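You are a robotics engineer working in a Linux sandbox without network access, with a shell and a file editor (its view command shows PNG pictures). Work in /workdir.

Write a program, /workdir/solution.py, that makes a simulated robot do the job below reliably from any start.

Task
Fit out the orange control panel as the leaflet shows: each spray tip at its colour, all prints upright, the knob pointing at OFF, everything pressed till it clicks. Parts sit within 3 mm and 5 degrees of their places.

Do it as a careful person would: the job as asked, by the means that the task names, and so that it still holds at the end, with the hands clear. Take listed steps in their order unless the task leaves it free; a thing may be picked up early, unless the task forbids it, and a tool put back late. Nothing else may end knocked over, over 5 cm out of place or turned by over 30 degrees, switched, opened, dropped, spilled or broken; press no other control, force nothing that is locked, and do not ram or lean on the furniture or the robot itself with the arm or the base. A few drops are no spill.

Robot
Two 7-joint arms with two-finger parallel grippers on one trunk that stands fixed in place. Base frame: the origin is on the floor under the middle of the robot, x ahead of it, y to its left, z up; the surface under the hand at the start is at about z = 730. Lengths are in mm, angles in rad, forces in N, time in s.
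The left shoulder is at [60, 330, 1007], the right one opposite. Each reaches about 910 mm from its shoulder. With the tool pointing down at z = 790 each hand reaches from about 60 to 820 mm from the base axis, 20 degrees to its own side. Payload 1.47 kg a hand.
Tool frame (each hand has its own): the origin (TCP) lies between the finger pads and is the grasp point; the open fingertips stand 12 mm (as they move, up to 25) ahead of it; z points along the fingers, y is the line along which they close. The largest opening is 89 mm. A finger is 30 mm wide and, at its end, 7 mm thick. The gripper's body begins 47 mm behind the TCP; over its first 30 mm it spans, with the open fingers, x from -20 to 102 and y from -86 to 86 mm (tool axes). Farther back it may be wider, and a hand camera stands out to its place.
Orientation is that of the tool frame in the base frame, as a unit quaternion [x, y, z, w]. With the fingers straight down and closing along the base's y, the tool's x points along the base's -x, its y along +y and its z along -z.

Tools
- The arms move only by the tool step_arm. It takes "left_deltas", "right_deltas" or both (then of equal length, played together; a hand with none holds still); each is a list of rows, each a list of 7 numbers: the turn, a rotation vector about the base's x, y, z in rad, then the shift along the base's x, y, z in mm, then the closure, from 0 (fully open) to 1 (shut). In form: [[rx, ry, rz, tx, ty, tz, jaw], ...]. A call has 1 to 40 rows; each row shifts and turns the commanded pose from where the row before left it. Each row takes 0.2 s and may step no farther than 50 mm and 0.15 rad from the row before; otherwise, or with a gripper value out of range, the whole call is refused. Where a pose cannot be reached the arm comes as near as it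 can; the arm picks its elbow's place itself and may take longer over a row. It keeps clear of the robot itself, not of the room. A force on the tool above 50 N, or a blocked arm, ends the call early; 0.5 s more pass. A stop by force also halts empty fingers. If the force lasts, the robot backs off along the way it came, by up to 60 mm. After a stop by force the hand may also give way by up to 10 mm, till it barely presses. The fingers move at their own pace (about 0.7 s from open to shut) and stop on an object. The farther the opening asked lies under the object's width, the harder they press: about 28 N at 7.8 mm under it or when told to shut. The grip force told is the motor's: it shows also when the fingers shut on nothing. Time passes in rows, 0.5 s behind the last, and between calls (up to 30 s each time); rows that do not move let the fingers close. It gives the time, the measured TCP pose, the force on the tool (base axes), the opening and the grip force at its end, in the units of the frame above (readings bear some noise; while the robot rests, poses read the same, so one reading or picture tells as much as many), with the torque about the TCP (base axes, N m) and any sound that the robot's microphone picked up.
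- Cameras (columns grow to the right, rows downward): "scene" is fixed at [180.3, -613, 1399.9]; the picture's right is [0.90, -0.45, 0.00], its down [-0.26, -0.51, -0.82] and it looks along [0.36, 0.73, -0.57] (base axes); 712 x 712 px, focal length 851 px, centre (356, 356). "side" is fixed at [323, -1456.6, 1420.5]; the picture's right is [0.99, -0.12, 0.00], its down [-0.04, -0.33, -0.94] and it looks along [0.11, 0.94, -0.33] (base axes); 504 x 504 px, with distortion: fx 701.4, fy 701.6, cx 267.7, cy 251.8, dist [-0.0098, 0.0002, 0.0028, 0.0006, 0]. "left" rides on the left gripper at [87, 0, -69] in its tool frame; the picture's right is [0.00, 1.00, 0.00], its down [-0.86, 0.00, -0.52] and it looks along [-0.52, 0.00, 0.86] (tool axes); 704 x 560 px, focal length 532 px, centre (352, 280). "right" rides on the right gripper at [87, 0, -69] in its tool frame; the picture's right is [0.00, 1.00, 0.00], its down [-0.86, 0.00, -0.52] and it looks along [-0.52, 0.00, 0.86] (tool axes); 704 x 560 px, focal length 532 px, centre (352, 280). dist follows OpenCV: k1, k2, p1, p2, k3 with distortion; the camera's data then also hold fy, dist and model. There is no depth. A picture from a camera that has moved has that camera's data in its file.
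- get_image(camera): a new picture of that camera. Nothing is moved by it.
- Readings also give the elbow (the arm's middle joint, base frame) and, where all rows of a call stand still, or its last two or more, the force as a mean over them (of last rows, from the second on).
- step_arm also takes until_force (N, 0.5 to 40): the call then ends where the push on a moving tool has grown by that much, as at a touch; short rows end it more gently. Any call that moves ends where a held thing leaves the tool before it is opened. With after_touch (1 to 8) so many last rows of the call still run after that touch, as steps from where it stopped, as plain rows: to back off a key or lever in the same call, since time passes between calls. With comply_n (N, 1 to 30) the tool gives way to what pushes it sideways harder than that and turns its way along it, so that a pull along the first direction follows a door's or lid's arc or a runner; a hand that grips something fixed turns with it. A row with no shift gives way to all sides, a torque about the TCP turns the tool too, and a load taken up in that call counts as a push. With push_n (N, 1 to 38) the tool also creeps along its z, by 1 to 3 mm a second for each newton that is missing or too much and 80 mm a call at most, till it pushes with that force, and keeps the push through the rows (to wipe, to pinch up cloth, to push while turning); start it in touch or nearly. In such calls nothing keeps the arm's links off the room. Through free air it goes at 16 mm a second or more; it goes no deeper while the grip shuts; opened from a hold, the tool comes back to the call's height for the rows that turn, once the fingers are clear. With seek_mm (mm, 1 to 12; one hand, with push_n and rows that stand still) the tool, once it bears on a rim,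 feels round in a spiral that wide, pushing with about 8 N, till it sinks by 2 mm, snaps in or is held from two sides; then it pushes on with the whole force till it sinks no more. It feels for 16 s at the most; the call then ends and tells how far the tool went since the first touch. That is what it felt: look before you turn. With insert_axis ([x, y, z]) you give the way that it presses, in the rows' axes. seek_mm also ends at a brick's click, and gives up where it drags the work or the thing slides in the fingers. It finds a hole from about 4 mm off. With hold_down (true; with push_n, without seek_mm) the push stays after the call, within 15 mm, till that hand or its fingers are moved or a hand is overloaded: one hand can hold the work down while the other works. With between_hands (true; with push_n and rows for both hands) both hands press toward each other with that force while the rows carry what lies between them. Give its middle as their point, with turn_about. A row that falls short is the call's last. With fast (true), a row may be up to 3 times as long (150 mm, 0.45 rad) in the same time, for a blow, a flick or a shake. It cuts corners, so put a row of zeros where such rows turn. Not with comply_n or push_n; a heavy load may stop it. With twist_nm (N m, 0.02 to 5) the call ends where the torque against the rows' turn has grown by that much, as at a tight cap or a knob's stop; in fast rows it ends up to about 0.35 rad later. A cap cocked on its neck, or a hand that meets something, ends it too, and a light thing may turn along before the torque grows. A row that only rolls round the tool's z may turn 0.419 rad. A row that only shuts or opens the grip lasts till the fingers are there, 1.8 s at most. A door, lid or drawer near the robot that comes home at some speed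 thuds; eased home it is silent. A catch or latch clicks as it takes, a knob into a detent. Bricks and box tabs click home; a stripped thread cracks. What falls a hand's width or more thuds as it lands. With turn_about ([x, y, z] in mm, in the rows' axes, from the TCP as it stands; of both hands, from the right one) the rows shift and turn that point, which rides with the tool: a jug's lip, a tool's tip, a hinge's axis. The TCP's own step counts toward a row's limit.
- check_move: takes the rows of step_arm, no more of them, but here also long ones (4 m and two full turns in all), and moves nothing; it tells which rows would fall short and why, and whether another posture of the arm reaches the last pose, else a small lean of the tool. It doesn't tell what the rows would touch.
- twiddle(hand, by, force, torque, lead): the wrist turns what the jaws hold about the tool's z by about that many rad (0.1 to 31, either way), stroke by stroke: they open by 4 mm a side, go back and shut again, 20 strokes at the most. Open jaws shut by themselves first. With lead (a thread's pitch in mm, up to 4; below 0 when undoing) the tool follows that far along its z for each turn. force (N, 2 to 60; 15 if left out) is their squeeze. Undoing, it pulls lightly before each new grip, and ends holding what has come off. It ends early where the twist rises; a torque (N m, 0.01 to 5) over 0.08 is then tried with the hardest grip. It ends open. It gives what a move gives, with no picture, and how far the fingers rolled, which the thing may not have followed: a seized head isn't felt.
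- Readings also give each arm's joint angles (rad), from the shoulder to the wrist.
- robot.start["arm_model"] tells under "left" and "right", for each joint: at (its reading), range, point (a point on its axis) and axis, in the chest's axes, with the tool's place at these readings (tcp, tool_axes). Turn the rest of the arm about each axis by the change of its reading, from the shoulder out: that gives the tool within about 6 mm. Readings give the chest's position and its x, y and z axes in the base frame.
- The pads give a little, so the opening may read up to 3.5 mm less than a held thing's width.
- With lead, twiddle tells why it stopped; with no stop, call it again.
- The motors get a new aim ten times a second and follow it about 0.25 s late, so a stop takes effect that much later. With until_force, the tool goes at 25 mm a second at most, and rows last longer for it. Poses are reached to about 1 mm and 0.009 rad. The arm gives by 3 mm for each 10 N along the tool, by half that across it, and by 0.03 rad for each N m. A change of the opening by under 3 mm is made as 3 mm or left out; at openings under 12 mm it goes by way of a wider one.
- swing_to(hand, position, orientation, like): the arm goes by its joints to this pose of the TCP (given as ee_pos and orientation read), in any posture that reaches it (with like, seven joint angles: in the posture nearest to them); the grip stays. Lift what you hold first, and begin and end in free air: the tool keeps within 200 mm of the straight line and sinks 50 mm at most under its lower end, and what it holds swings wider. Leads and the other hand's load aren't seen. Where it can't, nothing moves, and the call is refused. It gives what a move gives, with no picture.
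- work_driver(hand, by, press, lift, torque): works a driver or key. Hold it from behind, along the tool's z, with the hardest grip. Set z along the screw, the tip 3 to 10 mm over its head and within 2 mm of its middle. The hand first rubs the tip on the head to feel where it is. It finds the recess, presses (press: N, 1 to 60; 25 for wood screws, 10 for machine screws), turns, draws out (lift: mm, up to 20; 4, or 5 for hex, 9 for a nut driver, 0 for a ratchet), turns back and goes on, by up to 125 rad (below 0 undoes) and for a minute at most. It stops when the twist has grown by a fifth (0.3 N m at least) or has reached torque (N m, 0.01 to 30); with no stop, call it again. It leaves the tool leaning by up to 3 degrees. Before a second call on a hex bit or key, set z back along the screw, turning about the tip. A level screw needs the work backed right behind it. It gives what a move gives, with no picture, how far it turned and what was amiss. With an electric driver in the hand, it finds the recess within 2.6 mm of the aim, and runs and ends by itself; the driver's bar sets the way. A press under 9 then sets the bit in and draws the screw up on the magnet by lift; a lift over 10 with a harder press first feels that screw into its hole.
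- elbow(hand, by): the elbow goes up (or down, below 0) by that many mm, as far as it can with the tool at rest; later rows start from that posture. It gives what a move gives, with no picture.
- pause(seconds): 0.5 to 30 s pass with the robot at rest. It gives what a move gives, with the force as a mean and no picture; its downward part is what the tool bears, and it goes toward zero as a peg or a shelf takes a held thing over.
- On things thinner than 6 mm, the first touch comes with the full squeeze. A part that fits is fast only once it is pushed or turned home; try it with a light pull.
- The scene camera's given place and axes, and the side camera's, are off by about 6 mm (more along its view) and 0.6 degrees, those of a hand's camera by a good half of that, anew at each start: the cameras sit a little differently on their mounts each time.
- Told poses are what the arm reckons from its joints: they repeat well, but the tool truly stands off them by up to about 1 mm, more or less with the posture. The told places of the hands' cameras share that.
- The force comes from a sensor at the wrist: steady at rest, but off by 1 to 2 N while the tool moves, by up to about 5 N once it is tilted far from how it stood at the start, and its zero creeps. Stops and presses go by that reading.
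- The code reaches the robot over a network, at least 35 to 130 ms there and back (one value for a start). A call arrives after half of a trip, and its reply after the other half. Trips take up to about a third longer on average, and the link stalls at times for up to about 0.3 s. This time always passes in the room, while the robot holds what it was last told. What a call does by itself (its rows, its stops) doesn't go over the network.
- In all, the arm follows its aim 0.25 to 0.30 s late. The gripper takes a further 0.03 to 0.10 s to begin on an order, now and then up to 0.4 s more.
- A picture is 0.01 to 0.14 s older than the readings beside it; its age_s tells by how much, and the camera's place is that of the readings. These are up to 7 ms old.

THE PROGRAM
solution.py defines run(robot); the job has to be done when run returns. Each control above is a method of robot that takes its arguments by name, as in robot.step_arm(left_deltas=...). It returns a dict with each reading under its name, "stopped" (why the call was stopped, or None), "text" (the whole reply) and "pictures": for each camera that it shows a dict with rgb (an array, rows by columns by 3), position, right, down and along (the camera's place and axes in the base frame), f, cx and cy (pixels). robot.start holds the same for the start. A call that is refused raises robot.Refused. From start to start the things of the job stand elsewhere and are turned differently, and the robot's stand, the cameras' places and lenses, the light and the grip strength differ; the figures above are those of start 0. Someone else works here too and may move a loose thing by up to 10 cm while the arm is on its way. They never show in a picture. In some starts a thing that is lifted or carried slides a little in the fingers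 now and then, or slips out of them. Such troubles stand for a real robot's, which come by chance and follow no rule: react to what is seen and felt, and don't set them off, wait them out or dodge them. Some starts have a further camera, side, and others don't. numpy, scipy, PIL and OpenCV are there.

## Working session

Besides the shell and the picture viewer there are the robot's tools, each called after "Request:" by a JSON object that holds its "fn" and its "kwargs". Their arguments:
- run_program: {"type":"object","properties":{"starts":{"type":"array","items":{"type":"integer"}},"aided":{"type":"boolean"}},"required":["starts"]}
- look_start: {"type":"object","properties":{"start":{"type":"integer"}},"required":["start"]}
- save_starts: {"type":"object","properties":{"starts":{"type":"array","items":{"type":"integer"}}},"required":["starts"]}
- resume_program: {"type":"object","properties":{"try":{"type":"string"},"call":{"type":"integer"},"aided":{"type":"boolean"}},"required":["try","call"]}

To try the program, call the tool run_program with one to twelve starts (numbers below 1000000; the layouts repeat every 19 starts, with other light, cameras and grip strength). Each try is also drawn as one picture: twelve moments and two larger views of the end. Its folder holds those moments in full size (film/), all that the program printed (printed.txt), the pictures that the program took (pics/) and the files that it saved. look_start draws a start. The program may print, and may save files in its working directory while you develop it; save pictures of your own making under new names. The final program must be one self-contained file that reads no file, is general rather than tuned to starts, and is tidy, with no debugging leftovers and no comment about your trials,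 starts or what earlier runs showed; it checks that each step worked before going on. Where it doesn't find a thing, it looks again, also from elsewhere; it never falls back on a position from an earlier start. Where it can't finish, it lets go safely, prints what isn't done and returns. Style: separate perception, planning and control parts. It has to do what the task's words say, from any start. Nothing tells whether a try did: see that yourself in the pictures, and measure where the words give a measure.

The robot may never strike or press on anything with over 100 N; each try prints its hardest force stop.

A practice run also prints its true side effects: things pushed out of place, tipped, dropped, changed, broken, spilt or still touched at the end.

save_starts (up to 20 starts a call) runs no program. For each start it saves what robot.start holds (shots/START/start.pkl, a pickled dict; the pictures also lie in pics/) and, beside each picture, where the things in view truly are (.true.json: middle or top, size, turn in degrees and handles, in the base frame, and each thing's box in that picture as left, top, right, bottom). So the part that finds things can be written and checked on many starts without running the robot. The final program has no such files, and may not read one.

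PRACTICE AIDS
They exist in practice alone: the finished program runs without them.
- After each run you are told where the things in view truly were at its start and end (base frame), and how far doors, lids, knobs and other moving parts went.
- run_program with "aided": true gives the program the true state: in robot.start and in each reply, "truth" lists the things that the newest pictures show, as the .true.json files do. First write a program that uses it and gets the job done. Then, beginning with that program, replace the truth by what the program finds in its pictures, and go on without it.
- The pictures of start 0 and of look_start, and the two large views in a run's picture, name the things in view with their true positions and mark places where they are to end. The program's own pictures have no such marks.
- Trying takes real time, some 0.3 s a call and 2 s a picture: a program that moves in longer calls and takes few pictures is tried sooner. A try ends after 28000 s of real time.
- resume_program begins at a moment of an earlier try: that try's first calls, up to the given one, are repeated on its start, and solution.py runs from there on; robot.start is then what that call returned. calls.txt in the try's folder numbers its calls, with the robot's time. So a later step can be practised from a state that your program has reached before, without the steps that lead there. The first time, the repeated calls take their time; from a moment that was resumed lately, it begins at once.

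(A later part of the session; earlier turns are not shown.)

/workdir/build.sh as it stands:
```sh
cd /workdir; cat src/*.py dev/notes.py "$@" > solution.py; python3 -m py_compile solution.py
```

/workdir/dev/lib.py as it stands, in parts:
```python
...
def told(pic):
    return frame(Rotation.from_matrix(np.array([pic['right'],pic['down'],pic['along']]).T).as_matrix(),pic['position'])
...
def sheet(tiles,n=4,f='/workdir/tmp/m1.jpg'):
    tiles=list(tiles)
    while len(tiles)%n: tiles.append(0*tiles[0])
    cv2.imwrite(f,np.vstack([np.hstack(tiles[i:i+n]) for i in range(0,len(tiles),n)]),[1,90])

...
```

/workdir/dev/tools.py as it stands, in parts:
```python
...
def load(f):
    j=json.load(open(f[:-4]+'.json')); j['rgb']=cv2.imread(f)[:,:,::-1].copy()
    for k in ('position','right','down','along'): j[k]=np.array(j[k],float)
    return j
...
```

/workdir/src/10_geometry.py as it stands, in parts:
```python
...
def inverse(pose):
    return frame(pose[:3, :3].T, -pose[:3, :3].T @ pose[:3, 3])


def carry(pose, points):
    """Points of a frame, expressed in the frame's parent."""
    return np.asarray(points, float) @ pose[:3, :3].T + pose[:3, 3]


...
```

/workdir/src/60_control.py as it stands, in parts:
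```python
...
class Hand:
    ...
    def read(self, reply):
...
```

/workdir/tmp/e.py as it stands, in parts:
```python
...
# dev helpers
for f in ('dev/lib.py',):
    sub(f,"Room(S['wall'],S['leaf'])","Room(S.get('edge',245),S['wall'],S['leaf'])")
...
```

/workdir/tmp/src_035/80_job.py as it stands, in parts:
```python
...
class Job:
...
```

Request:
{"fn": "run_program", "kwargs": {"starts": [91,92,93,94,95,96,97,98,99,100,101,102]}}

```text
start 91: the program ran to its end; ended at 2067 s after 1161 calls; force stops 0; side effects: none; picture: runs/038_start91/film.png
truly, at the start (base frame, mm): control panel middle [652.0, 144.0, 753.0], turned -88.0 degrees; grommet middle [458.0, -26.0, 737.0], turned -104.0 degrees; red spray tip middle [654.0, -121.0, 741.0], turned 27.0 degrees; grommet middle [397.0, 397.0, 737.0], turned -7.0 degrees; yellow spray tip middle [497.0, -204.0, 741.0], turned -68.0 degrees; grommet middle [485.0, 258.0, 737.0], turned 98.0 degrees; green spray tip middle [722.0, -40.0, 741.0], turned -120.0 degrees; grommet middle [648.0, 338.0, 737.0], turned -70.0 degrees; white spray tip middle [541.0, -85.0, 750.0], turned -90.0 degrees; grommet middle [407.0, 303.0, 737.0], turned 128.0 degrees; black spray tip middle [593.0, -54.0, 741.0], turned 173.0 degrees; pressure gauge middle [447.0, 123.0, 743.0], turned 166.0 degrees; hour meter middle [408.0, 46.0, 742.0], turned 153.0 degrees; blue indicator middle [586.0, 418.0, 741.0], turned -136.0 degrees; rocker unit middle [519.0, 320.0, 744.0], turned -133.0 degrees; soap knob middle [510.0, 26.0, 739.0], turned -90.0 degrees
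truly, at the end (base frame, mm): control panel middle [647.0, 146.0, 753.0], turned -88.0 degrees; grommet middle [684.0, 252.0, 765.0], turned -21.0 degrees; red spray tip middle [684.0, 252.0, 772.0], turned -171.0 degrees; grommet middle [690.0, 44.0, 765.0], turned -169.0 degrees; yellow spray tip middle [686.0, 200.0, 772.0], turned -177.0 degrees; grommet middle [686.0, 200.0, 765.0], turned -111.0 degrees; green spray tip middle [687.0, 148.0, 772.0], turned -166.0 degrees; grommet middle [688.0, 96.0, 765.0], turned 54.0 degrees; white spray tip middle [688.0, 96.0, 772.0], turned 107.0 degrees; grommet middle [687.0, 148.0, 765.0], turned 131.0 degrees; black spray tip middle [690.0, 44.0, 772.0], turned -135.0 degrees; pressure gauge middle [610.0, 248.0, 762.0], turned -87.0 degrees; hour meter middle [612.0, 182.0, 761.0], turned -88.0 degrees; blue indicator middle [613.0, 130.0, 766.0], turned 60.0 degrees; rocker unit middle [615.0, 88.0, 763.0], turned -88.0 degrees; soap knob middle [616.0, 36.0, 774.0], turned -88.0 degrees
Setback: the grommet isn't where it was.
The panel is fitted out.

start 92: the program ran to its end; ended at 1460 s after 946 calls; force stops 0; side effects: none; picture: runs/038_start92/film.png
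truly, at the start (base frame, mm): control panel middle [668.0, 108.0, 753.0], turned -82.0 degrees; grommet middle [522.0, 391.0, 737.0], turned 63.0 degrees; red spray tip middle [629.0, -85.0, 750.0], turned -90.0 degrees; grommet middle [490.0, 118.0, 737.0], turned -122.0 degrees; yellow spray tip middle [497.0, -85.0, 750.0], turned -90.0 degrees; grommet middle [654.0, 355.0, 737.0], turned -127.0 degrees; green spray tip middle [673.0, -85.0, 750.0], turned -90.0 degrees; grommet middle [539.0, 311.0, 737.0], turned 142.0 degrees; white spray tip middle [541.0, -85.0, 750.0], turned -90.0 degrees; grommet middle [717.0, 304.0, 737.0], turned 144.0 degrees; black spray tip middle [585.0, -85.0, 750.0], turned -90.0 degrees; pressure gauge middle [410.0, 125.0, 743.0], turned 51.0 degrees; hour meter middle [715.0, -142.0, 742.0], turned 123.0 degrees; blue indicator middle [595.0, 343.0, 741.0], turned 50.0 degrees; rocker unit middle [344.0, 20.0, 744.0], turned -6.0 degrees; soap knob middle [474.0, 332.0, 739.0], turned -137.0 degrees
truly, at the end (base frame, mm): control panel middle [665.0, 112.0, 753.0], turned -83.0 degrees; grommet middle [718.0, 14.0, 765.0], turned -93.0 degrees; red spray tip middle [691.0, 220.0, 772.0], turned -111.0 degrees; grommet middle [691.0, 220.0, 765.0], turned 63.0 degrees; yellow spray tip middle [698.0, 169.0, 772.0], turned -172.0 degrees; grommet middle [711.0, 65.0, 765.0], turned 16.0 degrees; green spray tip middle [704.0, 117.0, 772.0], turned -10.0 degrees; grommet middle [698.0, 169.0, 765.0], turned 15.0 degrees; white spray tip middle [711.0, 65.0, 772.0], turned -100.0 degrees; grommet middle [705.0, 117.0, 765.0], turned 32.0 degrees; black spray tip middle [718.0, 14.0, 772.0], turned -169.0 degrees;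 pressure gauge middle [618.0, 209.0, 762.0], turned -81.0 degrees; hour meter middle [627.0, 143.0, 761.0], turned -83.0 degrees; blue indicator middle [633.0, 92.0, 766.0], turned -98.0 degrees; rocker unit middle [639.0, 50.0, 763.0], turned -83.0 degrees; soap knob middle [645.0, -2.0, 774.0], turned -82.0 degrees
The panel is fitted out.

start 93: the program ran to its end; ended at 1983 s after 1166 calls; force stops 0; side effects: none; picture: runs/038_start93/film.png
truly, at the start (base frame, mm): control panel middle [624.0, 155.0, 753.0], turned -91.0 degrees; grommet middle [672.0, 478.0, 737.0], turned -24.0 degrees; red spray tip middle [630.0, -77.0, 741.0], turned -97.0 degrees; grommet middle [294.0, 309.0, 737.0], turned -94.0 degrees; yellow spray tip middle [351.0, 14.0, 741.0], turned 96.0 degrees; grommet middle [612.0, 376.0, 737.0], turned -30.0 degrees; green spray tip middle [691.0, -99.0, 741.0], turned -51.0 degrees; grommet middle [676.0, 423.0, 737.0], turned -137.0 degrees; white spray tip middle [541.0, -35.0, 750.0], turned -90.0 degrees; grommet middle [711.0, 368.0, 737.0], turned -120.0 degrees; black spray tip middle [585.0, -35.0, 750.0], turned -90.0 degrees; pressure gauge middle [418.0, 73.0, 743.0], turned 35.0 degrees; hour meter middle [369.0, 206.0, 742.0], turned -62.0 degrees; blue indicator middle [494.0, 359.0, 741.0], turned -169.0 degrees; rocker unit middle [418.0, 284.0, 744.0], turned 148.0 degrees; soap knob middle [496.0, 75.0, 739.0], turned 25.0 degrees
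truly, at the end (base frame, mm): control panel middle [622.0, 159.0, 753.0], turned -87.0 degrees; grommet middle [665.0, 109.0, 765.0], turned 7.0 degrees; red spray tip middle [656.0, 265.0, 772.0], turned -83.0 degrees; grommet middle [668.0, 57.0, 765.0], turned 25.0 degrees; yellow spray tip middle [659.0, 213.0, 772.0], turned 39.0 degrees; grommet middle [659.0, 213.0, 765.0], turned 27.0 degrees; green spray tip middle [662.0, 161.0, 772.0], turned 178.0 degrees; grommet middle [662.0, 161.0, 765.0], turned -26.0 degrees; white spray tip middle [665.0, 109.0, 772.0], turned -71.0 degrees; grommet middle [656.0, 265.0, 764.0], turned -150.0 degrees; black spray tip middle [668.0, 57.0, 772.0], turned 80.0 degrees; pressure gauge middle [583.0, 259.0, 762.0], turned -87.0 degrees; hour meter middle [586.0, 193.0, 761.0], turned -87.0 degrees; blue indicator middle [589.0, 141.0, 766.0], turned 110.0 degrees; rocker unit middle [592.0, 99.0, 763.0], turned -86.0 degrees; soap knob middle [595.0, 47.0, 774.0], turned -88.0 degrees
Setback: the gauge isn't where it was.
Setback: the yellow tip slipped out of the fingers.
The panel is fitted out.

start 94: the program ran to its end; ended at 1707 s after 1034 calls; force stops 0; side effects: none; picture: runs/038_start94/film.png
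truly, at the start (base frame, mm): control panel middle [649.0, 122.0, 753.0], turned -75.0 degrees; grommet middle [442.0, 78.0, 737.0], turned 166.0 degrees; red spray tip middle [646.0, -126.0, 741.0], turned -111.0 degrees; grommet middle [618.0, 381.0, 737.0], turned -48.0 degrees; yellow spray tip middle [323.0, -106.0, 741.0], turned -29.0 degrees; grommet middle [411.0, 168.0, 737.0], turned 35.0 degrees; green spray tip middle [750.0, -131.0, 741.0], turned 163.0 degrees; grommet middle [522.0, 327.0, 737.0], turned 96.0 degrees; white spray tip middle [541.0, -85.0, 750.0], turned -90.0 degrees; grommet middle [408.0, 283.0, 737.0], turned -71.0 degrees; black spray tip middle [591.0, -117.0, 741.0], turned 173.0 degrees; pressure gauge middle [283.0, 211.0, 743.0], turned -102.0 degrees; hour meter middle [522.0, -141.0, 742.0], turned 118.0 degrees; blue indicator middle [370.0, 105.0, 741.0], turned -111.0 degrees; rocker unit middle [426.0, -23.0, 744.0], turned 34.0 degrees; soap knob middle [490.0, 131.0, 739.0], turned -114.0 degrees
truly, at the end (base frame, mm): control panel middle [648.0, 127.0, 753.0], turned -75.0 degrees; grommet middle [659.0, 238.0, 765.0], turned 96.0 degrees; red spray tip middle [659.0, 238.0, 772.0], turned -154.0 degrees; grommet middle [714.0, 37.0, 765.0], turned 132.0 degrees; yellow spray tip middle [673.0, 188.0, 772.0], turned -149.0 degrees; grommet middle [673.0, 188.0, 765.0], turned 22.0 degrees; green spray tip middle [687.0, 138.0, 772.0], turned -153.0 degrees; grommet middle [687.0, 138.0, 765.0], turned 128.0 degrees; white spray tip middle [700.0, 87.0, 772.0], turned 134.0 degrees; grommet middle [701.0, 87.0, 765.0], turned 95.0 degrees; black spray tip middle [714.0, 37.0, 772.0], turned -65.0 degrees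; pressure gauge middle [589.0, 216.0, 762.0], turned -74.0 degrees; hour meter middle [606.0, 153.0, 761.0], turned -75.0 degrees; blue indicator middle [620.0, 103.0, 766.0], turned -89.0 degrees; rocker unit middle [631.0, 62.0, 763.0], turned -75.0 degrees; soap knob middle [644.0, 12.0, 774.0], turned -74.0 degrees
The panel is fitted out.

start 95: the program ran to its end; ended at 1745 s after 1008 calls; force stops 0; side effects: none; picture: runs/038_start95/film.png
truly, at the start (base frame, mm): control panel middle [620.0, 115.0, 753.0], turned -90.0 degrees; grommet middle [398.0, -17.0, 737.0], turned 142.0 degrees; red spray tip middle [629.0, -85.0, 750.0], turned -90.0 degrees; grommet middle [402.0, 286.0, 737.0], turned -139.0 degrees; yellow spray tip middle [430.0, -126.0, 741.0], turned 36.0 degrees; grommet middle [723.0, 89.0, 737.0], turned -174.0 degrees; green spray tip middle [726.0, -155.0, 741.0], turned -180.0 degrees; grommet middle [402.0, 150.0, 737.0], turned 76.0 degrees; white spray tip middle [528.0, -122.0, 741.0], turned -113.0 degrees; grommet middle [330.0, 312.0, 737.0], turned 113.0 degrees; black spray tip middle [567.0, -153.0, 741.0], turned 63.0 degrees; pressure gauge middle [474.0, 122.0, 743.0], turned 89.0 degrees; hour meter middle [472.0, 13.0, 742.0], turned 162.0 degrees; blue indicator middle [538.0, 411.0, 741.0], turned 89.0 degrees; rocker unit middle [493.0, 299.0, 744.0], turned 122.0 degrees; soap knob middle [486.0, 201.0, 739.0], turned -45.0 degrees
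truly, at the end (base frame, mm): control panel middle [623.0, 116.0, 753.0], turned -92.0 degrees; grommet middle [667.0, 218.0, 765.0], turned 126.0 degrees; red spray tip middle [667.0, 218.0, 772.0], turned -17.0 degrees; grommet middle [663.0, 114.0, 765.0], turned -111.0 degrees; yellow spray tip middle [665.0, 166.0, 772.0], turned -107.0 degrees; grommet middle [660.0, 11.0, 765.0], turned 81.0 degrees; green spray tip middle [663.0, 114.0, 772.0], turned 167.0 degrees; grommet middle [665.0, 166.0, 765.0], turned 167.0 degrees; white spray tip middle [661.0, 62.0, 772.0], turned 146.0 degrees; grommet middle [661.0, 62.0, 765.0], turned -159.0 degrees; black spray tip middle [660.0, 10.0, 772.0], turned 52.0 degrees; pressure gauge middle [593.0, 219.0, 762.0], turned -92.0 degrees; hour meter middle [590.0, 153.0, 761.0], turned -92.0 degrees; blue indicator middle [589.0, 101.0, 766.0], turned 72.0 degrees; rocker unit middle [587.0, 59.0, 763.0], turned -92.0 degrees; soap knob middle [585.0, 7.0, 774.0], turned -92.0 degrees
The panel is fitted out.

start 96: the program ran to its end; ended at 1810 s after 1111 calls; force stops 0; side effects: none; picture: runs/038_start96/film.png
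truly, at the start (base frame, mm): control panel middle [601.0, 176.0, 753.0], turned -97.0 degrees; grommet middle [631.0, 401.0, 737.0], turned -16.0 degrees; red spray tip middle [629.0, -35.0, 750.0], turned -90.0 degrees; grommet middle [802.0, 393.0, 737.0], turned 55.0 degrees; yellow spray tip middle [315.0, 46.0, 741.0], turned -83.0 degrees; grommet middle [457.0, 457.0, 737.0], turned -33.0 degrees; green spray tip middle [673.0, -35.0, 750.0], turned -90.0 degrees; grommet middle [422.0, 402.0, 737.0], turned -82.0 degrees; white spray tip middle [408.0, -35.0, 741.0], turned -135.0 degrees; grommet middle [694.0, 443.0, 737.0], turned -144.0 degrees; black spray tip middle [521.0, 1.0, 741.0], turned 173.0 degrees; pressure gauge middle [450.0, 151.0, 743.0], turned 135.0 degrees; hour meter middle [443.0, 320.0, 742.0], turned 140.0 degrees; blue indicator middle [627.0, 447.0, 741.0], turned 179.0 degrees; rocker unit middle [577.0, 408.0, 744.0], turned -52.0 degrees; soap knob middle [405.0, 241.0, 739.0], turned -117.0 degrees
truly, at the end (base frame, mm): control panel middle [603.0, 179.0, 753.0], turned -97.0 degrees; grommet middle [649.0, 226.0, 765.0], turned -171.0 degrees; red spray tip middle [655.0, 278.0, 772.0], turned 113.0 degrees; grommet middle [630.0, 71.0, 765.0], turned -58.0 degrees; yellow spray tip middle [649.0, 226.0, 772.0], turned 174.0 degrees; grommet middle [636.0, 123.0, 765.0], turned 62.0 degrees; green spray tip middle [643.0, 175.0, 772.0], turned 113.0 degrees; grommet middle [655.0, 278.0, 765.0], turned 63.0 degrees; white spray tip middle [636.0, 123.0, 772.0], turned -112.0 degrees; grommet middle [643.0, 175.0, 765.0], turned -29.0 degrees; black spray tip middle [630.0, 71.0, 772.0], turned -87.0 degrees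; pressure gauge middle [582.0, 285.0, 762.0], turned -97.0 degrees; hour meter middle [574.0, 219.0, 761.0], turned -97.0 degrees; blue indicator middle [567.0, 168.0, 766.0], turned 0.0 degrees; rocker unit middle [562.0, 126.0, 763.0], turned -97.0 degrees; soap knob middle [556.0, 74.0, 774.0], turned -97.0 degrees
Setback: the gauge isn't where it was.
The panel is fitted out.

start 97: the program ran to its end; ended at 1675 s after 1000 calls; force stops 0; side effects: none; picture: runs/038_start97/film.png
truly, at the start (base frame, mm): control panel middle [682.0, 100.0, 753.0], turned 84.0 degrees; grommet middle [705.0, 376.0, 737.0], turned -121.0 degrees; red spray tip middle [741.0, -131.0, 741.0], turned -146.0 degrees; grommet middle [328.0, 234.0, 737.0], turned 133.0 degrees; yellow spray tip middle [486.0, -27.0, 741.0], turned -179.0 degrees; grommet middle [792.0, 430.0, 737.0], turned 32.0 degrees; green spray tip middle [814.0, -126.0, 741.0], turned 29.0 degrees; grommet middle [523.0, 366.0, 737.0], turned 118.0 degrees; white spray tip middle [591.0, -85.0, 750.0], turned -90.0 degrees; grommet middle [588.0, 311.0, 737.0], turned 14.0 degrees; black spray tip middle [635.0, -85.0, 750.0], turned -90.0 degrees; pressure gauge middle [540.0, 118.0, 743.0], turned -103.0 degrees; hour meter middle [423.0, -47.0, 742.0], turned 8.0 degrees; blue indicator middle [547.0, 218.0, 741.0], turned 170.0 degrees; rocker unit middle [449.0, 165.0, 744.0], turned -64.0 degrees; soap knob middle [487.0, 35.0, 739.0], turned 18.0 degrees
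truly, at the end (base frame, mm): control panel middle [686.0, 102.0, 753.0], turned 80.0 degrees; grommet middle [656.0, 160.0, 765.0], turned -45.0 degrees; red spray tip middle [628.0, 7.0, 772.0], turned -60.0 degrees; grommet middle [647.0, 109.0, 765.0], turned -1.0 degrees; yellow spray tip middle [637.0, 58.0, 772.0], turned -86.0 degrees; grommet middle [666.0, 211.0, 765.0], turned 37.0 degrees; green spray tip middle [647.0, 109.0, 772.0], turned -173.0 degrees; grommet middle [637.0, 58.0, 765.0], turned -14.0 degrees; white spray tip middle [656.0, 160.0, 772.0], turned -57.0 degrees; grommet middle [628.0, 7.0, 765.0], turned 48.0 degrees; black spray tip middle [666.0, 211.0, 772.0], turned 125.0 degrees; pressure gauge middle [701.0, -5.0, 762.0], turned 78.0 degrees; hour meter middle [713.0, 60.0, 761.0], turned 80.0 degrees; blue indicator middle [723.0, 111.0, 766.0], turned -104.0 degrees; rocker unit middle [730.0, 153.0, 763.0], turned 80.0 degrees; soap knob middle [739.0, 204.0, 774.0], turned 79.0 degrees
The panel is fitted out.

start 98: the program ran to its end; ended at 1546 s after 987 calls; force stops 0; side effects: none; picture: runs/038_start98/film.png
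truly, at the start (base frame, mm): control panel middle [615.0, 102.0, 753.0], turned -88.0 degrees; grommet middle [727.0, 200.0, 737.0], turned 136.0 degrees; red spray tip middle [629.0, -85.0, 750.0], turned -90.0 degrees; grommet middle [384.0, -23.0, 737.0], turned 97.0 degrees; yellow spray tip middle [324.0, 59.0, 741.0], turned -132.0 degrees; grommet middle [729.0, 21.0, 737.0], turned -124.0 degrees; green spray tip middle [750.0, -118.0, 741.0], turned 69.0 degrees; grommet middle [533.0, 409.0, 737.0], turned 50.0 degrees; white spray tip middle [541.0, -85.0, 750.0], turned -90.0 degrees; grommet middle [495.0, 80.0, 737.0], turned -60.0 degrees; black spray tip middle [487.0, -124.0, 741.0], turned 111.0 degrees; pressure gauge middle [469.0, 17.0, 743.0], turned 7.0 degrees; hour meter middle [483.0, 249.0, 742.0], turned -27.0 degrees; blue indicator middle [384.0, 316.0, 741.0], turned -136.0 degrees; rocker unit middle [595.0, 305.0, 744.0], turned -87.0 degrees; soap knob middle [480.0, 183.0, 739.0], turned 97.0 degrees
truly, at the end (base frame, mm): control panel middle [617.0, 101.0, 753.0], turned -90.0 degrees; grommet middle [657.0, 101.0, 765.0], turned -119.0 degrees; red spray tip middle [657.0, 205.0, 772.0], turned 104.0 degrees; grommet middle [657.0, 153.0, 765.0], turned 171.0 degrees; yellow spray tip middle [657.0, 153.0, 772.0], turned -164.0 degrees; grommet middle [657.0, 49.0, 765.0], turned 99.0 degrees; green spray tip middle [657.0, 101.0, 772.0], turned -179.0 degrees; grommet middle [657.0, -3.0, 765.0], turned -157.0 degrees; white spray tip middle [657.0, 49.0, 772.0], turned 75.0 degrees; grommet middle [657.0, 205.0, 765.0], turned 170.0 degrees; black spray tip middle [657.0, -3.0, 772.0], turned -63.0 degrees; pressure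 gauge middle [583.0, 203.0, 762.0], turned -90.0 degrees; hour meter middle [583.0, 137.0, 761.0], turned -90.0 degrees; blue indicator middle [583.0, 85.0, 766.0], turned 80.0 degrees; rocker unit middle [583.0, 43.0, 763.0], turned -90.0 degrees; soap knob middle [583.0, -9.0, 774.0], turned -89.0 degrees
The panel is fitted out.

start 99: the program ran to its end; ended at 4973 s after 2880 calls; force stops 0; side effects: none; picture: runs/038_start99/film.png
truly, at the start (base frame, mm): control panel middle [670.0, 165.0, 753.0], turned -90.0 degrees; grommet middle [363.0, 358.0, 737.0], turned 42.0 degrees; red spray tip middle [679.0, -35.0, 750.0], turned -90.0 degrees; grommet middle [469.0, 127.0, 737.0], turned 46.0 degrees; yellow spray tip middle [547.0, 28.0, 741.0], turned 90.0 degrees; grommet middle [695.0, 394.0, 737.0], turned 38.0 degrees; green spray tip middle [771.0, 122.0, 741.0], turned 165.0 degrees; grommet middle [780.0, 289.0, 737.0], turned -113.0 degrees; white spray tip middle [491.0, -117.0, 741.0], turned 171.0 degrees; grommet middle [605.0, 442.0, 737.0], turned 129.0 degrees; black spray tip middle [635.0, -35.0, 750.0], turned -90.0 degrees; pressure gauge middle [447.0, 278.0, 743.0], turned -86.0 degrees; hour meter middle [535.0, 114.0, 742.0], turned -46.0 degrees; blue indicator middle [518.0, 303.0, 741.0], turned 113.0 degrees; rocker unit middle [781.0, 228.0, 744.0], turned 143.0 degrees; soap knob middle [437.0, 54.0, 739.0], turned 46.0 degrees
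truly, at the end (base frame, mm): control panel middle [674.0, 166.0, 753.0], turned -87.0 degrees; grommet middle [714.0, 168.0, 765.0], turned 164.0 degrees; red spray tip middle [708.0, 272.0, 772.0], turned 153.0 degrees; grommet middle [708.0, 272.0, 765.0], turned 33.0 degrees; yellow spray tip middle [711.0, 220.0, 789.0], turned -162.0 degrees; grommet middle [711.0, 220.0, 765.0], turned 102.0 degrees; green spray tip middle [714.0, 168.0, 772.0], turned 69.0 degrees; grommet middle [717.0, 116.0, 765.0], turned 162.0 degrees; white spray tip middle [717.0, 116.0, 772.0], turned 169.0 degrees; grommet middle [720.0, 64.0, 765.0], turned -49.0 degrees; black spray tip middle [720.0, 64.0, 772.0], turned -86.0 degrees; pressure gauge middle [634.0, 266.0, 762.0], turned -87.0 degrees; hour meter middle [638.0, 200.0, 761.0], turned -87.0 degrees; blue indicator middle [641.0, 148.0, 766.0], turned -73.0 degrees; rocker unit middle [643.0, 106.0, 763.0], turned -86.0 degrees; soap knob middle [647.0, 54.0, 774.0], turned -86.0 degrees
Setback: the grommet isn't where it was.
Setback: the yellow tip doesn't sit in its seat.
Setback: no part can be brought to the yellow tip at (-52, 40) on the panel.
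Setback: the yellow tip isn't where it was.
Setback: no part can be brought to the yellow tip at (-52, 40) on the panel.
Setback: the yellow tip isn't where it was.
Setback: no part can be brought to the yellow tip at (-52, 40) on the panel.
Setback: no part can be brought to the yellow tip at (-52, 40) on the panel.
Setback: no part can be brought to the yellow tip at (-52, 40) on the panel.
Setback: no part can be brought to the yellow tip at (-52, 40) on the panel.
Setback: no part can be brought to the yellow tip at (-52, 40) on the panel.
Not done: the yellow tip at (-52, 40) on the panel.

start 100: the program ran to its end; ended at 1790 s after 1064 calls; force stops 0; side effects: none; picture: runs/038_start100/film.png
truly, at the start (base frame, mm): control panel middle [728.0, 113.0, 753.0], turned -87.0 degrees; grommet middle [747.0, 337.0, 737.0], turned 72.0 degrees; red spray tip middle [679.0, -85.0, 750.0], turned -90.0 degrees; grommet middle [486.0, 374.0, 737.0], turned -165.0 degrees; yellow spray tip middle [379.0, -83.0, 741.0], turned 167.0 degrees; grommet middle [782.0, 384.0, 737.0], turned 178.0 degrees; green spray tip middle [772.0, -110.0, 741.0], turned 113.0 degrees; grommet middle [644.0, 392.0, 737.0], turned 25.0 degrees; white spray tip middle [588.0, -49.0, 741.0], turned -81.0 degrees; grommet middle [477.0, 131.0, 737.0], turned 72.0 degrees; black spray tip middle [635.0, -85.0, 750.0], turned -90.0 degrees; pressure gauge middle [595.0, 302.0, 743.0], turned 116.0 degrees; hour meter middle [578.0, 30.0, 742.0], turned 36.0 degrees; blue indicator middle [433.0, 329.0, 741.0], turned 77.0 degrees; rocker unit middle [471.0, -28.0, 744.0], turned 14.0 degrees; soap knob middle [587.0, 218.0, 739.0], turned 146.0 degrees
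truly, at the end (base frame, mm): control panel middle [719.0, 118.0, 753.0], turned -87.0 degrees; grommet middle [763.0, 16.0, 765.0], turned 10.0 degrees; red spray tip middle [754.0, 223.0, 772.0], turned -43.0 degrees; grommet middle [756.0, 171.0, 765.0], turned 123.0 degrees; yellow spray tip middle [756.0, 171.0, 772.0], turned -178.0 degrees; grommet middle [759.0, 119.0, 765.0], turned 133.0 degrees; green spray tip middle [758.0, 119.0, 772.0], turned 154.0 degrees; grommet middle [761.0, 67.0, 765.0], turned -123.0 degrees; white spray tip middle [761.0, 67.0, 772.0], turned 167.0 degrees; grommet middle [754.0, 223.0, 765.0], turned -93.0 degrees; black spray tip middle [763.0, 16.0, 772.0], turned 27.0 degrees; pressure gauge middle [680.0, 218.0, 762.0], turned -88.0 degrees; hour meter middle [683.0, 152.0, 761.0], turned -87.0 degrees; blue indicator middle [685.0, 100.0, 766.0], turned 152.0 degrees; rocker unit middle [687.0, 58.0, 763.0], turned -87.0 degrees; soap knob middle [690.0, 6.0, 774.0], turned -88.0 degrees
Setback: the fingers missed the grommet.
The panel is fitted out.

start 101: the program ran to its end; ended at 1846 s after 1091 calls; force stops 0; side effects: none; picture: runs/038_start101/film.png
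truly, at the start (base frame, mm): control panel middle [633.0, 124.0, 753.0], turned -91.0 degrees; grommet middle [620.0, 394.0, 737.0], turned -154.0 degrees; red spray tip middle [629.0, -85.0, 750.0], turned -90.0 degrees; grommet middle [414.0, 334.0, 737.0], turned 15.0 degrees; yellow spray tip middle [483.0, -195.0, 741.0], turned 5.0 degrees; grommet middle [526.0, 366.0, 737.0], turned -111.0 degrees; green spray tip middle [744.0, -81.0, 741.0], turned -179.0 degrees; grommet middle [517.0, 440.0, 737.0], turned 123.0 degrees; white spray tip middle [422.0, -93.0, 741.0], turned -149.0 degrees; grommet middle [386.0, 251.0, 737.0], turned -62.0 degrees; black spray tip middle [592.0, -120.0, 741.0], turned 101.0 degrees; pressure gauge middle [495.0, 62.0, 743.0], turned 40.0 degrees; hour meter middle [477.0, -22.0, 742.0], turned -6.0 degrees; blue indicator middle [748.0, 124.0, 741.0], turned -150.0 degrees; rocker unit middle [423.0, 33.0, 744.0], turned 93.0 degrees; soap knob middle [469.0, 228.0, 739.0], turned 16.0 degrees
truly, at the end (base frame, mm): control panel middle [632.0, 120.0, 753.0], turned -92.0 degrees; grommet middle [670.0, 66.0, 765.0], turned 52.0 degrees; red spray tip middle [677.0, 222.0, 772.0], turned -151.0 degrees; grommet middle [677.0, 222.0, 765.0], turned 72.0 degrees; yellow spray tip middle [674.0, 170.0, 772.0], turned -107.0 degrees; grommet middle [672.0, 118.0, 765.0], turned 109.0 degrees; green spray tip middle [672.0, 118.0, 772.0], turned -171.0 degrees; grommet middle [668.0, 14.0, 765.0], turned 69.0 degrees; white spray tip middle [670.0, 66.0, 772.0], turned -122.0 degrees; grommet middle [675.0, 170.0, 765.0], turned -172.0 degrees; black spray tip middle [668.0, 14.0, 772.0], turned -88.0 degrees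; pressure gauge middle [603.0, 223.0, 762.0], turned -93.0 degrees; hour meter middle [600.0, 157.0, 761.0], turned -92.0 degrees; blue indicator middle [598.0, 105.0, 766.0], turned -147.0 degrees; rocker unit middle [596.0, 64.0, 763.0], turned -92.0 degrees; soap knob middle [594.0, 12.0, 774.0], turned -92.0 degrees
Setback: the grommet isn't where it was.
The panel is fitted out.

start 102: the program ran to its end; ended at 1855 s after 1096 calls; force stops 0; side effects: none; picture: runs/038_start102/film.png
truly, at the start (base frame, mm): control panel middle [620.0, 238.0, 753.0], turned -88.0 degrees; grommet middle [447.0, 154.0, 737.0], turned 150.0 degrees; red spray tip middle [629.0, 15.0, 750.0], turned -90.0 degrees; grommet middle [740.0, 261.0, 737.0], turned -51.0 degrees; yellow spray tip middle [366.0, 44.0, 741.0], turned -155.0 degrees; grommet middle [559.0, 439.0, 737.0], turned -60.0 degrees; green spray tip middle [756.0, 56.0, 741.0], turned 136.0 degrees; grommet middle [327.0, 333.0, 737.0], turned -165.0 degrees; white spray tip middle [501.0, -80.0, 741.0], turned -127.0 degrees; grommet middle [657.0, 541.0, 737.0], turned -103.0 degrees; black spray tip middle [585.0, 15.0, 750.0], turned -90.0 degrees; pressure gauge middle [455.0, 248.0, 743.0], turned -18.0 degrees; hour meter middle [441.0, -53.0, 742.0], turned -109.0 degrees; blue indicator middle [432.0, 489.0, 741.0], turned -60.0 degrees; rocker unit middle [732.0, 133.0, 744.0], turned 1.0 degrees; soap knob middle [384.0, 285.0, 739.0], turned 14.0 degrees
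truly, at the end (base frame, mm): control panel middle [623.0, 235.0, 753.0], turned -88.0 degrees; grommet middle [660.0, 340.0, 765.0], turned -23.0 degrees; red spray tip middle [660.0, 340.0, 772.0], turned -73.0 degrees; grommet middle [663.0, 236.0, 765.0], turned 114.0 degrees; yellow spray tip middle [661.0, 288.0, 772.0], turned -148.0 degrees; grommet middle [661.0, 288.0, 765.0], turned 96.0 degrees; green spray tip middle [663.0, 236.0, 772.0], turned -152.0 degrees; grommet middle [664.0, 184.0, 765.0], turned 142.0 degrees; white spray tip middle [664.0, 184.0, 772.0], turned 179.0 degrees; grommet middle [665.0, 132.0, 765.0], turned 68.0 degrees; black spray tip middle [665.0, 132.0, 772.0], turned 104.0 degrees; pressure gauge middle [586.0, 336.0, 762.0], turned -89.0 degrees; hour meter middle [588.0, 270.0, 761.0], turned -88.0 degrees; blue indicator middle [589.0, 218.0, 766.0], turned 112.0 degrees; rocker unit middle [590.0, 176.0, 763.0], turned -88.0 degrees; soap knob middle [592.0, 124.0, 774.0], turned -89.0 degrees
Setback: the grommet lies badly in the fingers.
The panel is fitted out.
```

```bash
cd /workdir && cp solution.py tmp/final_038.py && ls runs/038_start99 && ls runs/038_start99/pics | wc -l && grep -v "step_arm$\|swing_to$\|get_image$" runs/038_start99/calls.txt | head; ls runs/038_start99/pics | head -400 | tr '\n' ' ' | cut -c1-600; cat runs/038_start99/pics/$(ls runs/038_start99/pics | grep json | sed -n 100p)
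```

```text
calls.txt
film
film.png
pics
printed.txt
solution.py
1434
000_left.json 000_left.png 000_right.json 000_right.png 000_scene.json 000_scene.png 000_side.json 000_side.png 007_left.json 007_left.png 011_left.json 011_left.png 015_left.json 015_left.png 018_left.json 018_left.png 022_left.json 022_left.png 025_left.json 025_left.png 031_right.json 031_right.png 035_right.json 035_right.png 038_right.json 038_right.png 042_right.json 042_right.png 045_right.json 045_right.png 049_right.json 049_right.png 056_left.json 056_left.png 059_left.json 059_left.png 063_left.json 063_left.png 067_left.json 067_left.png 070_left.json 070_left.png 077_right.json 07
{"position": [722.6, -137.6, 968.8], "right": [-0.5136, -0.858, -0.0031], "down": [-0.7529, 0.449, 0.4812], "along": [-0.4115, 0.2495, -0.8766], "f": 531.8, "cx": 352.0, "cy": 280.0, "age_s": 0.043}
```

View /workdir/runs/038_start99/film.png

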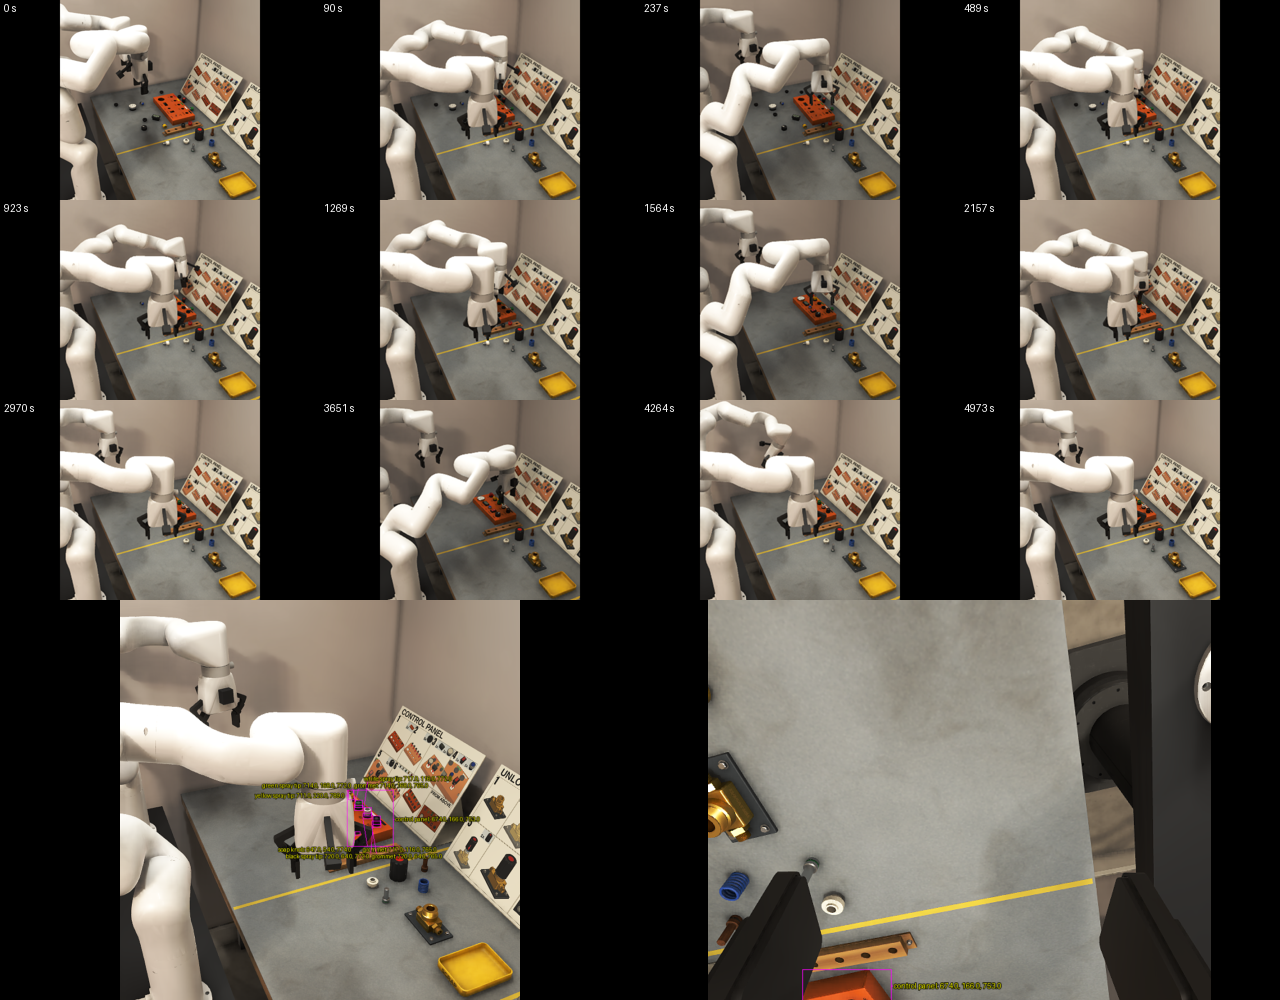

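```bash
cd /workdir && cat > tmp/a.py <<'E'
exec(open('dev/lib.py').read())
d='runs/038_start99/pics/'
F=sorted((int(os.path.basename(f).split('_')[0]),f) for f in glob.glob(d+'*.json') if not os.path.basename(f).startswith('000'))
P=np.array([711,220,780.])
out=[]
for n,f in F:
    j=json.load(open(f)); T=told(j); loc=carry(inverse(T),P); u=np.array([j['cx'],j['cy']])+j['f']*loc[:2]/loc[2]
    if n>700 and n<1600 and loc[2]<235 and abs(u[0]-352)<70 and 0<u[1]<560:
        out.append((n,f,u,loc[2]))
print([(n,int(z)) for n,f,u,z in out])
t=[]
for n,f,u,z in out[:20]:
    im=cv2.imread(f[:-5]+'.png'); r=130;k=360/(2*r)
    M=np.array([[k,0,180-k*u[0]],[0,k,180-k*u[1]]]); im=cv2.warpAffine((255*(im/255)**.7).astype(np.uint8),M,(360,360),flags=cv2.INTER_CUBIC)
    cv2.putText(im,os.path.basename(f)[:-5],(5,18),0,.55,(255,255,0),1); t.append(im)
sheet(t,5)
E
python3 tmp/a.py
```

```text
[(857, 217), (882, 204), (970, 229), (973, 160), (976, 141), (990, 129), (996, 227), (1070, 203), (1163, 229), (1345, 97), (1368, 201), (1386, 228), (1442, 204), (1537, 229)]
```

View /workdir/tmp/m1.jpg

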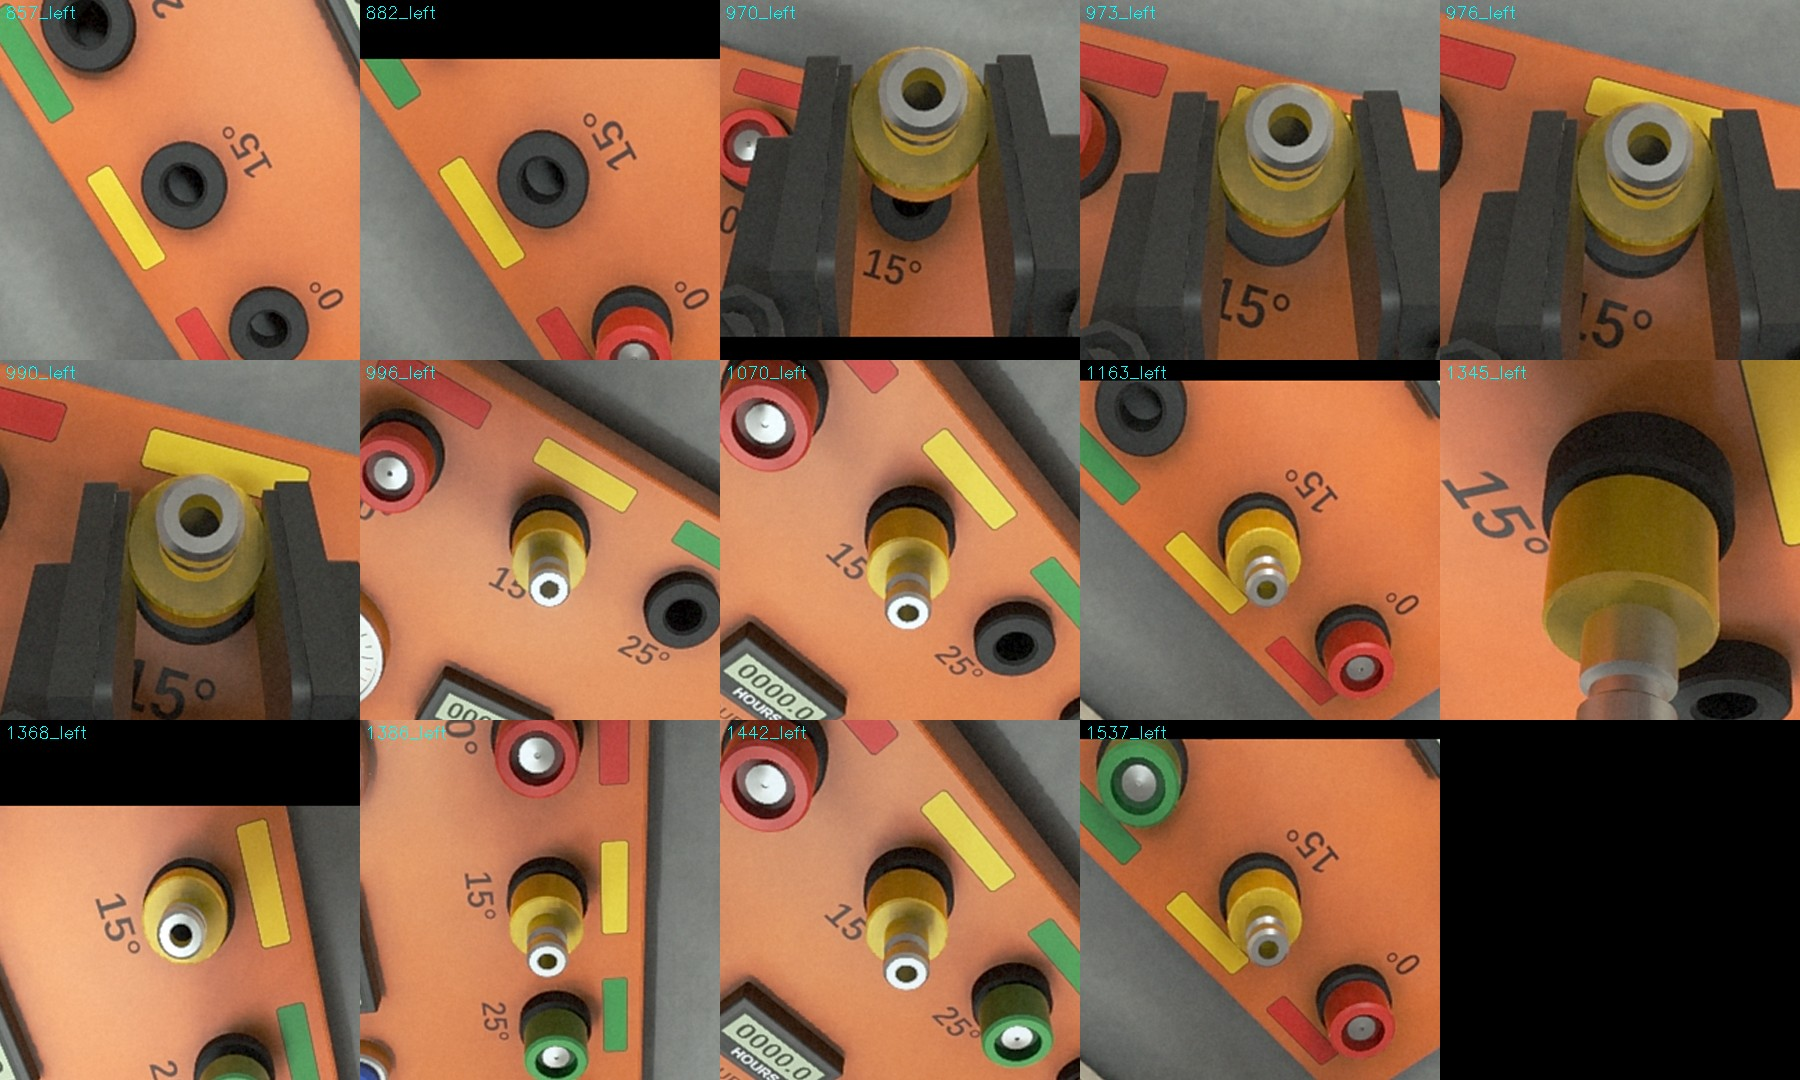

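```bash
cd /workdir && cat > tmp/a.py <<'E'
exec(open('dev/lib.py').read())
d='runs/038_start99/pics/'
F=sorted((int(os.path.basename(f).split('_')[0]),f) for f in glob.glob(d+'*.json') if not os.path.basename(f).startswith('000'))
t=[]
for n,f in F:
    if 883<n<971:
        im=cv2.imread(f[:-5]+'.png'); im=cv2.resize((255*(im/255)**.7).astype(np.uint8),None,fx=.62,fy=.62,interpolation=cv2.INTER_AREA)
        j=json.load(open(f))
        cv2.putText(im,os.path.basename(f)[:-5]+' '+str(np.round(j['position'])),(5,18),0,.55,(255,255,0),1); t.append(im)
sheet(t,4)
E
python3 tmp/a.py
```

```text
(no output)
```

View /workdir/tmp/m1.jpg

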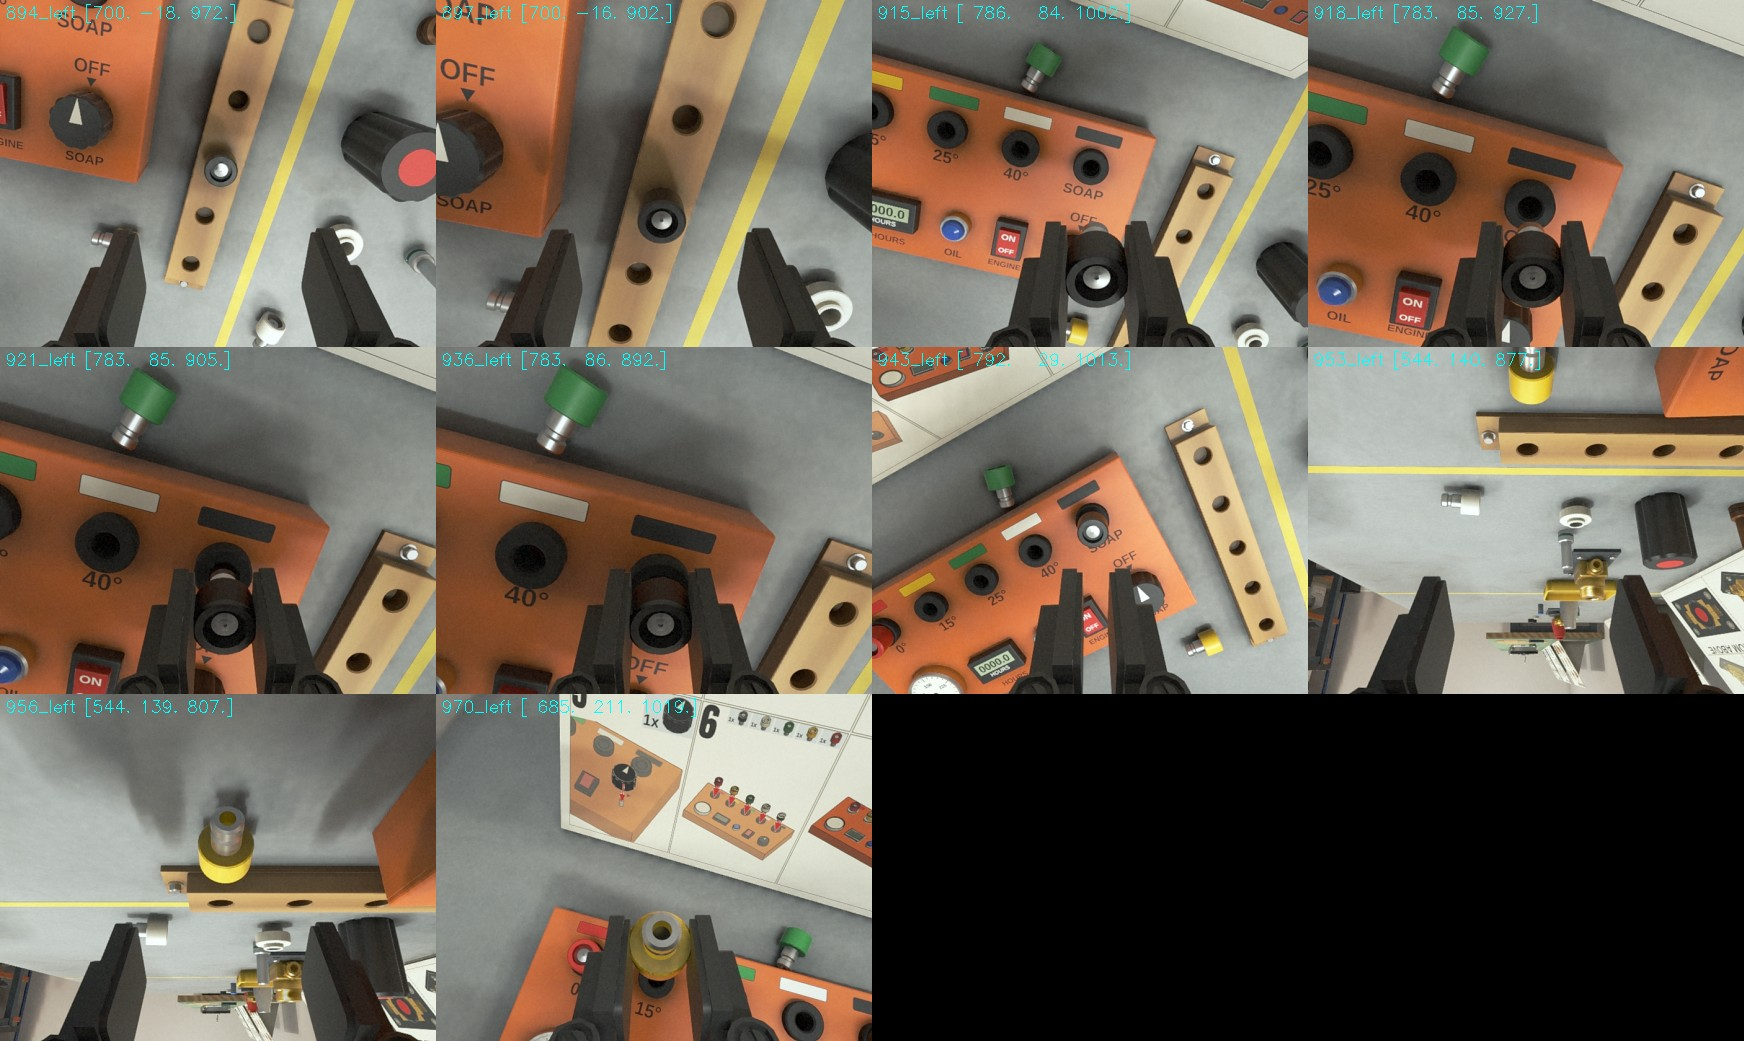

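```bash
cd /workdir && cat > dev/exp.py <<'E'
_rec=Job.recover
def _rec2(self):
    if sum(s.home for s in self.bench.seats)>=10: raise KeyError('stop')
    _rec(self)
Job.recover=_rec2
E
sh build.sh dev/exp.py
```

```text
(no output)
```

Request:
{"fn": "run_program", "kwargs": {"starts": [99]}}

```text
start 99: the program ran to its end; ended at 1520 s after 978 calls; force stops 0; side effects: none; picture: runs/039_start99/film.png
truly, at the start (base frame, mm): control panel middle [670.0, 165.0, 753.0], turned -90.0 degrees; grommet middle [363.0, 358.0, 737.0], turned 42.0 degrees; red spray tip middle [679.0, -35.0, 750.0], turned -90.0 degrees; grommet middle [469.0, 127.0, 737.0], turned 46.0 degrees; yellow spray tip middle [547.0, 28.0, 741.0], turned 90.0 degrees; grommet middle [695.0, 394.0, 737.0], turned 38.0 degrees; green spray tip middle [771.0, 122.0, 741.0], turned 165.0 degrees; grommet middle [780.0, 289.0, 737.0], turned -113.0 degrees; white spray tip middle [491.0, -117.0, 741.0], turned 171.0 degrees; grommet middle [605.0, 442.0, 737.0], turned 129.0 degrees; black spray tip middle [635.0, -35.0, 750.0], turned -90.0 degrees; pressure gauge middle [447.0, 278.0, 743.0], turned -86.0 degrees; hour meter middle [535.0, 114.0, 742.0], turned -46.0 degrees; blue indicator middle [518.0, 303.0, 741.0], turned 113.0 degrees; rocker unit middle [781.0, 228.0, 744.0], turned 143.0 degrees; soap knob middle [437.0, 54.0, 739.0], turned 46.0 degrees
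truly, at the end (base frame, mm): control panel middle [667.0, 169.0, 753.0], turned -88.0 degrees; grommet middle [707.0, 170.0, 765.0], turned 166.0 degrees; red spray tip middle [704.0, 274.0, 772.0], turned 18.0 degrees; grommet middle [704.0, 274.0, 765.0], turned 111.0 degrees; yellow spray tip middle [705.0, 222.0, 772.0], turned -166.0 degrees; grommet middle [705.0, 222.0, 765.0], turned 99.0 degrees; green spray tip middle [707.0, 170.0, 772.0], turned 145.0 degrees; grommet middle [708.0, 118.0, 765.0], turned 159.0 degrees; white spray tip middle [708.0, 118.0, 772.0], turned 166.0 degrees; grommet middle [710.0, 66.0, 765.0], turned -80.0 degrees; black spray tip middle [710.0, 66.0, 772.0], turned -72.0 degrees; pressure gauge middle [630.0, 270.0, 762.0], turned -90.0 degrees; hour meter middle [632.0, 204.0, 761.0], turned -88.0 degrees; blue indicator middle [633.0, 152.0, 766.0], turned 58.0 degrees; rocker unit middle [634.0, 110.0, 763.0], turned -88.0 degrees; soap knob middle [636.0, 58.0, 774.0], turned -88.0 degrees
The panel is fitted out.
```

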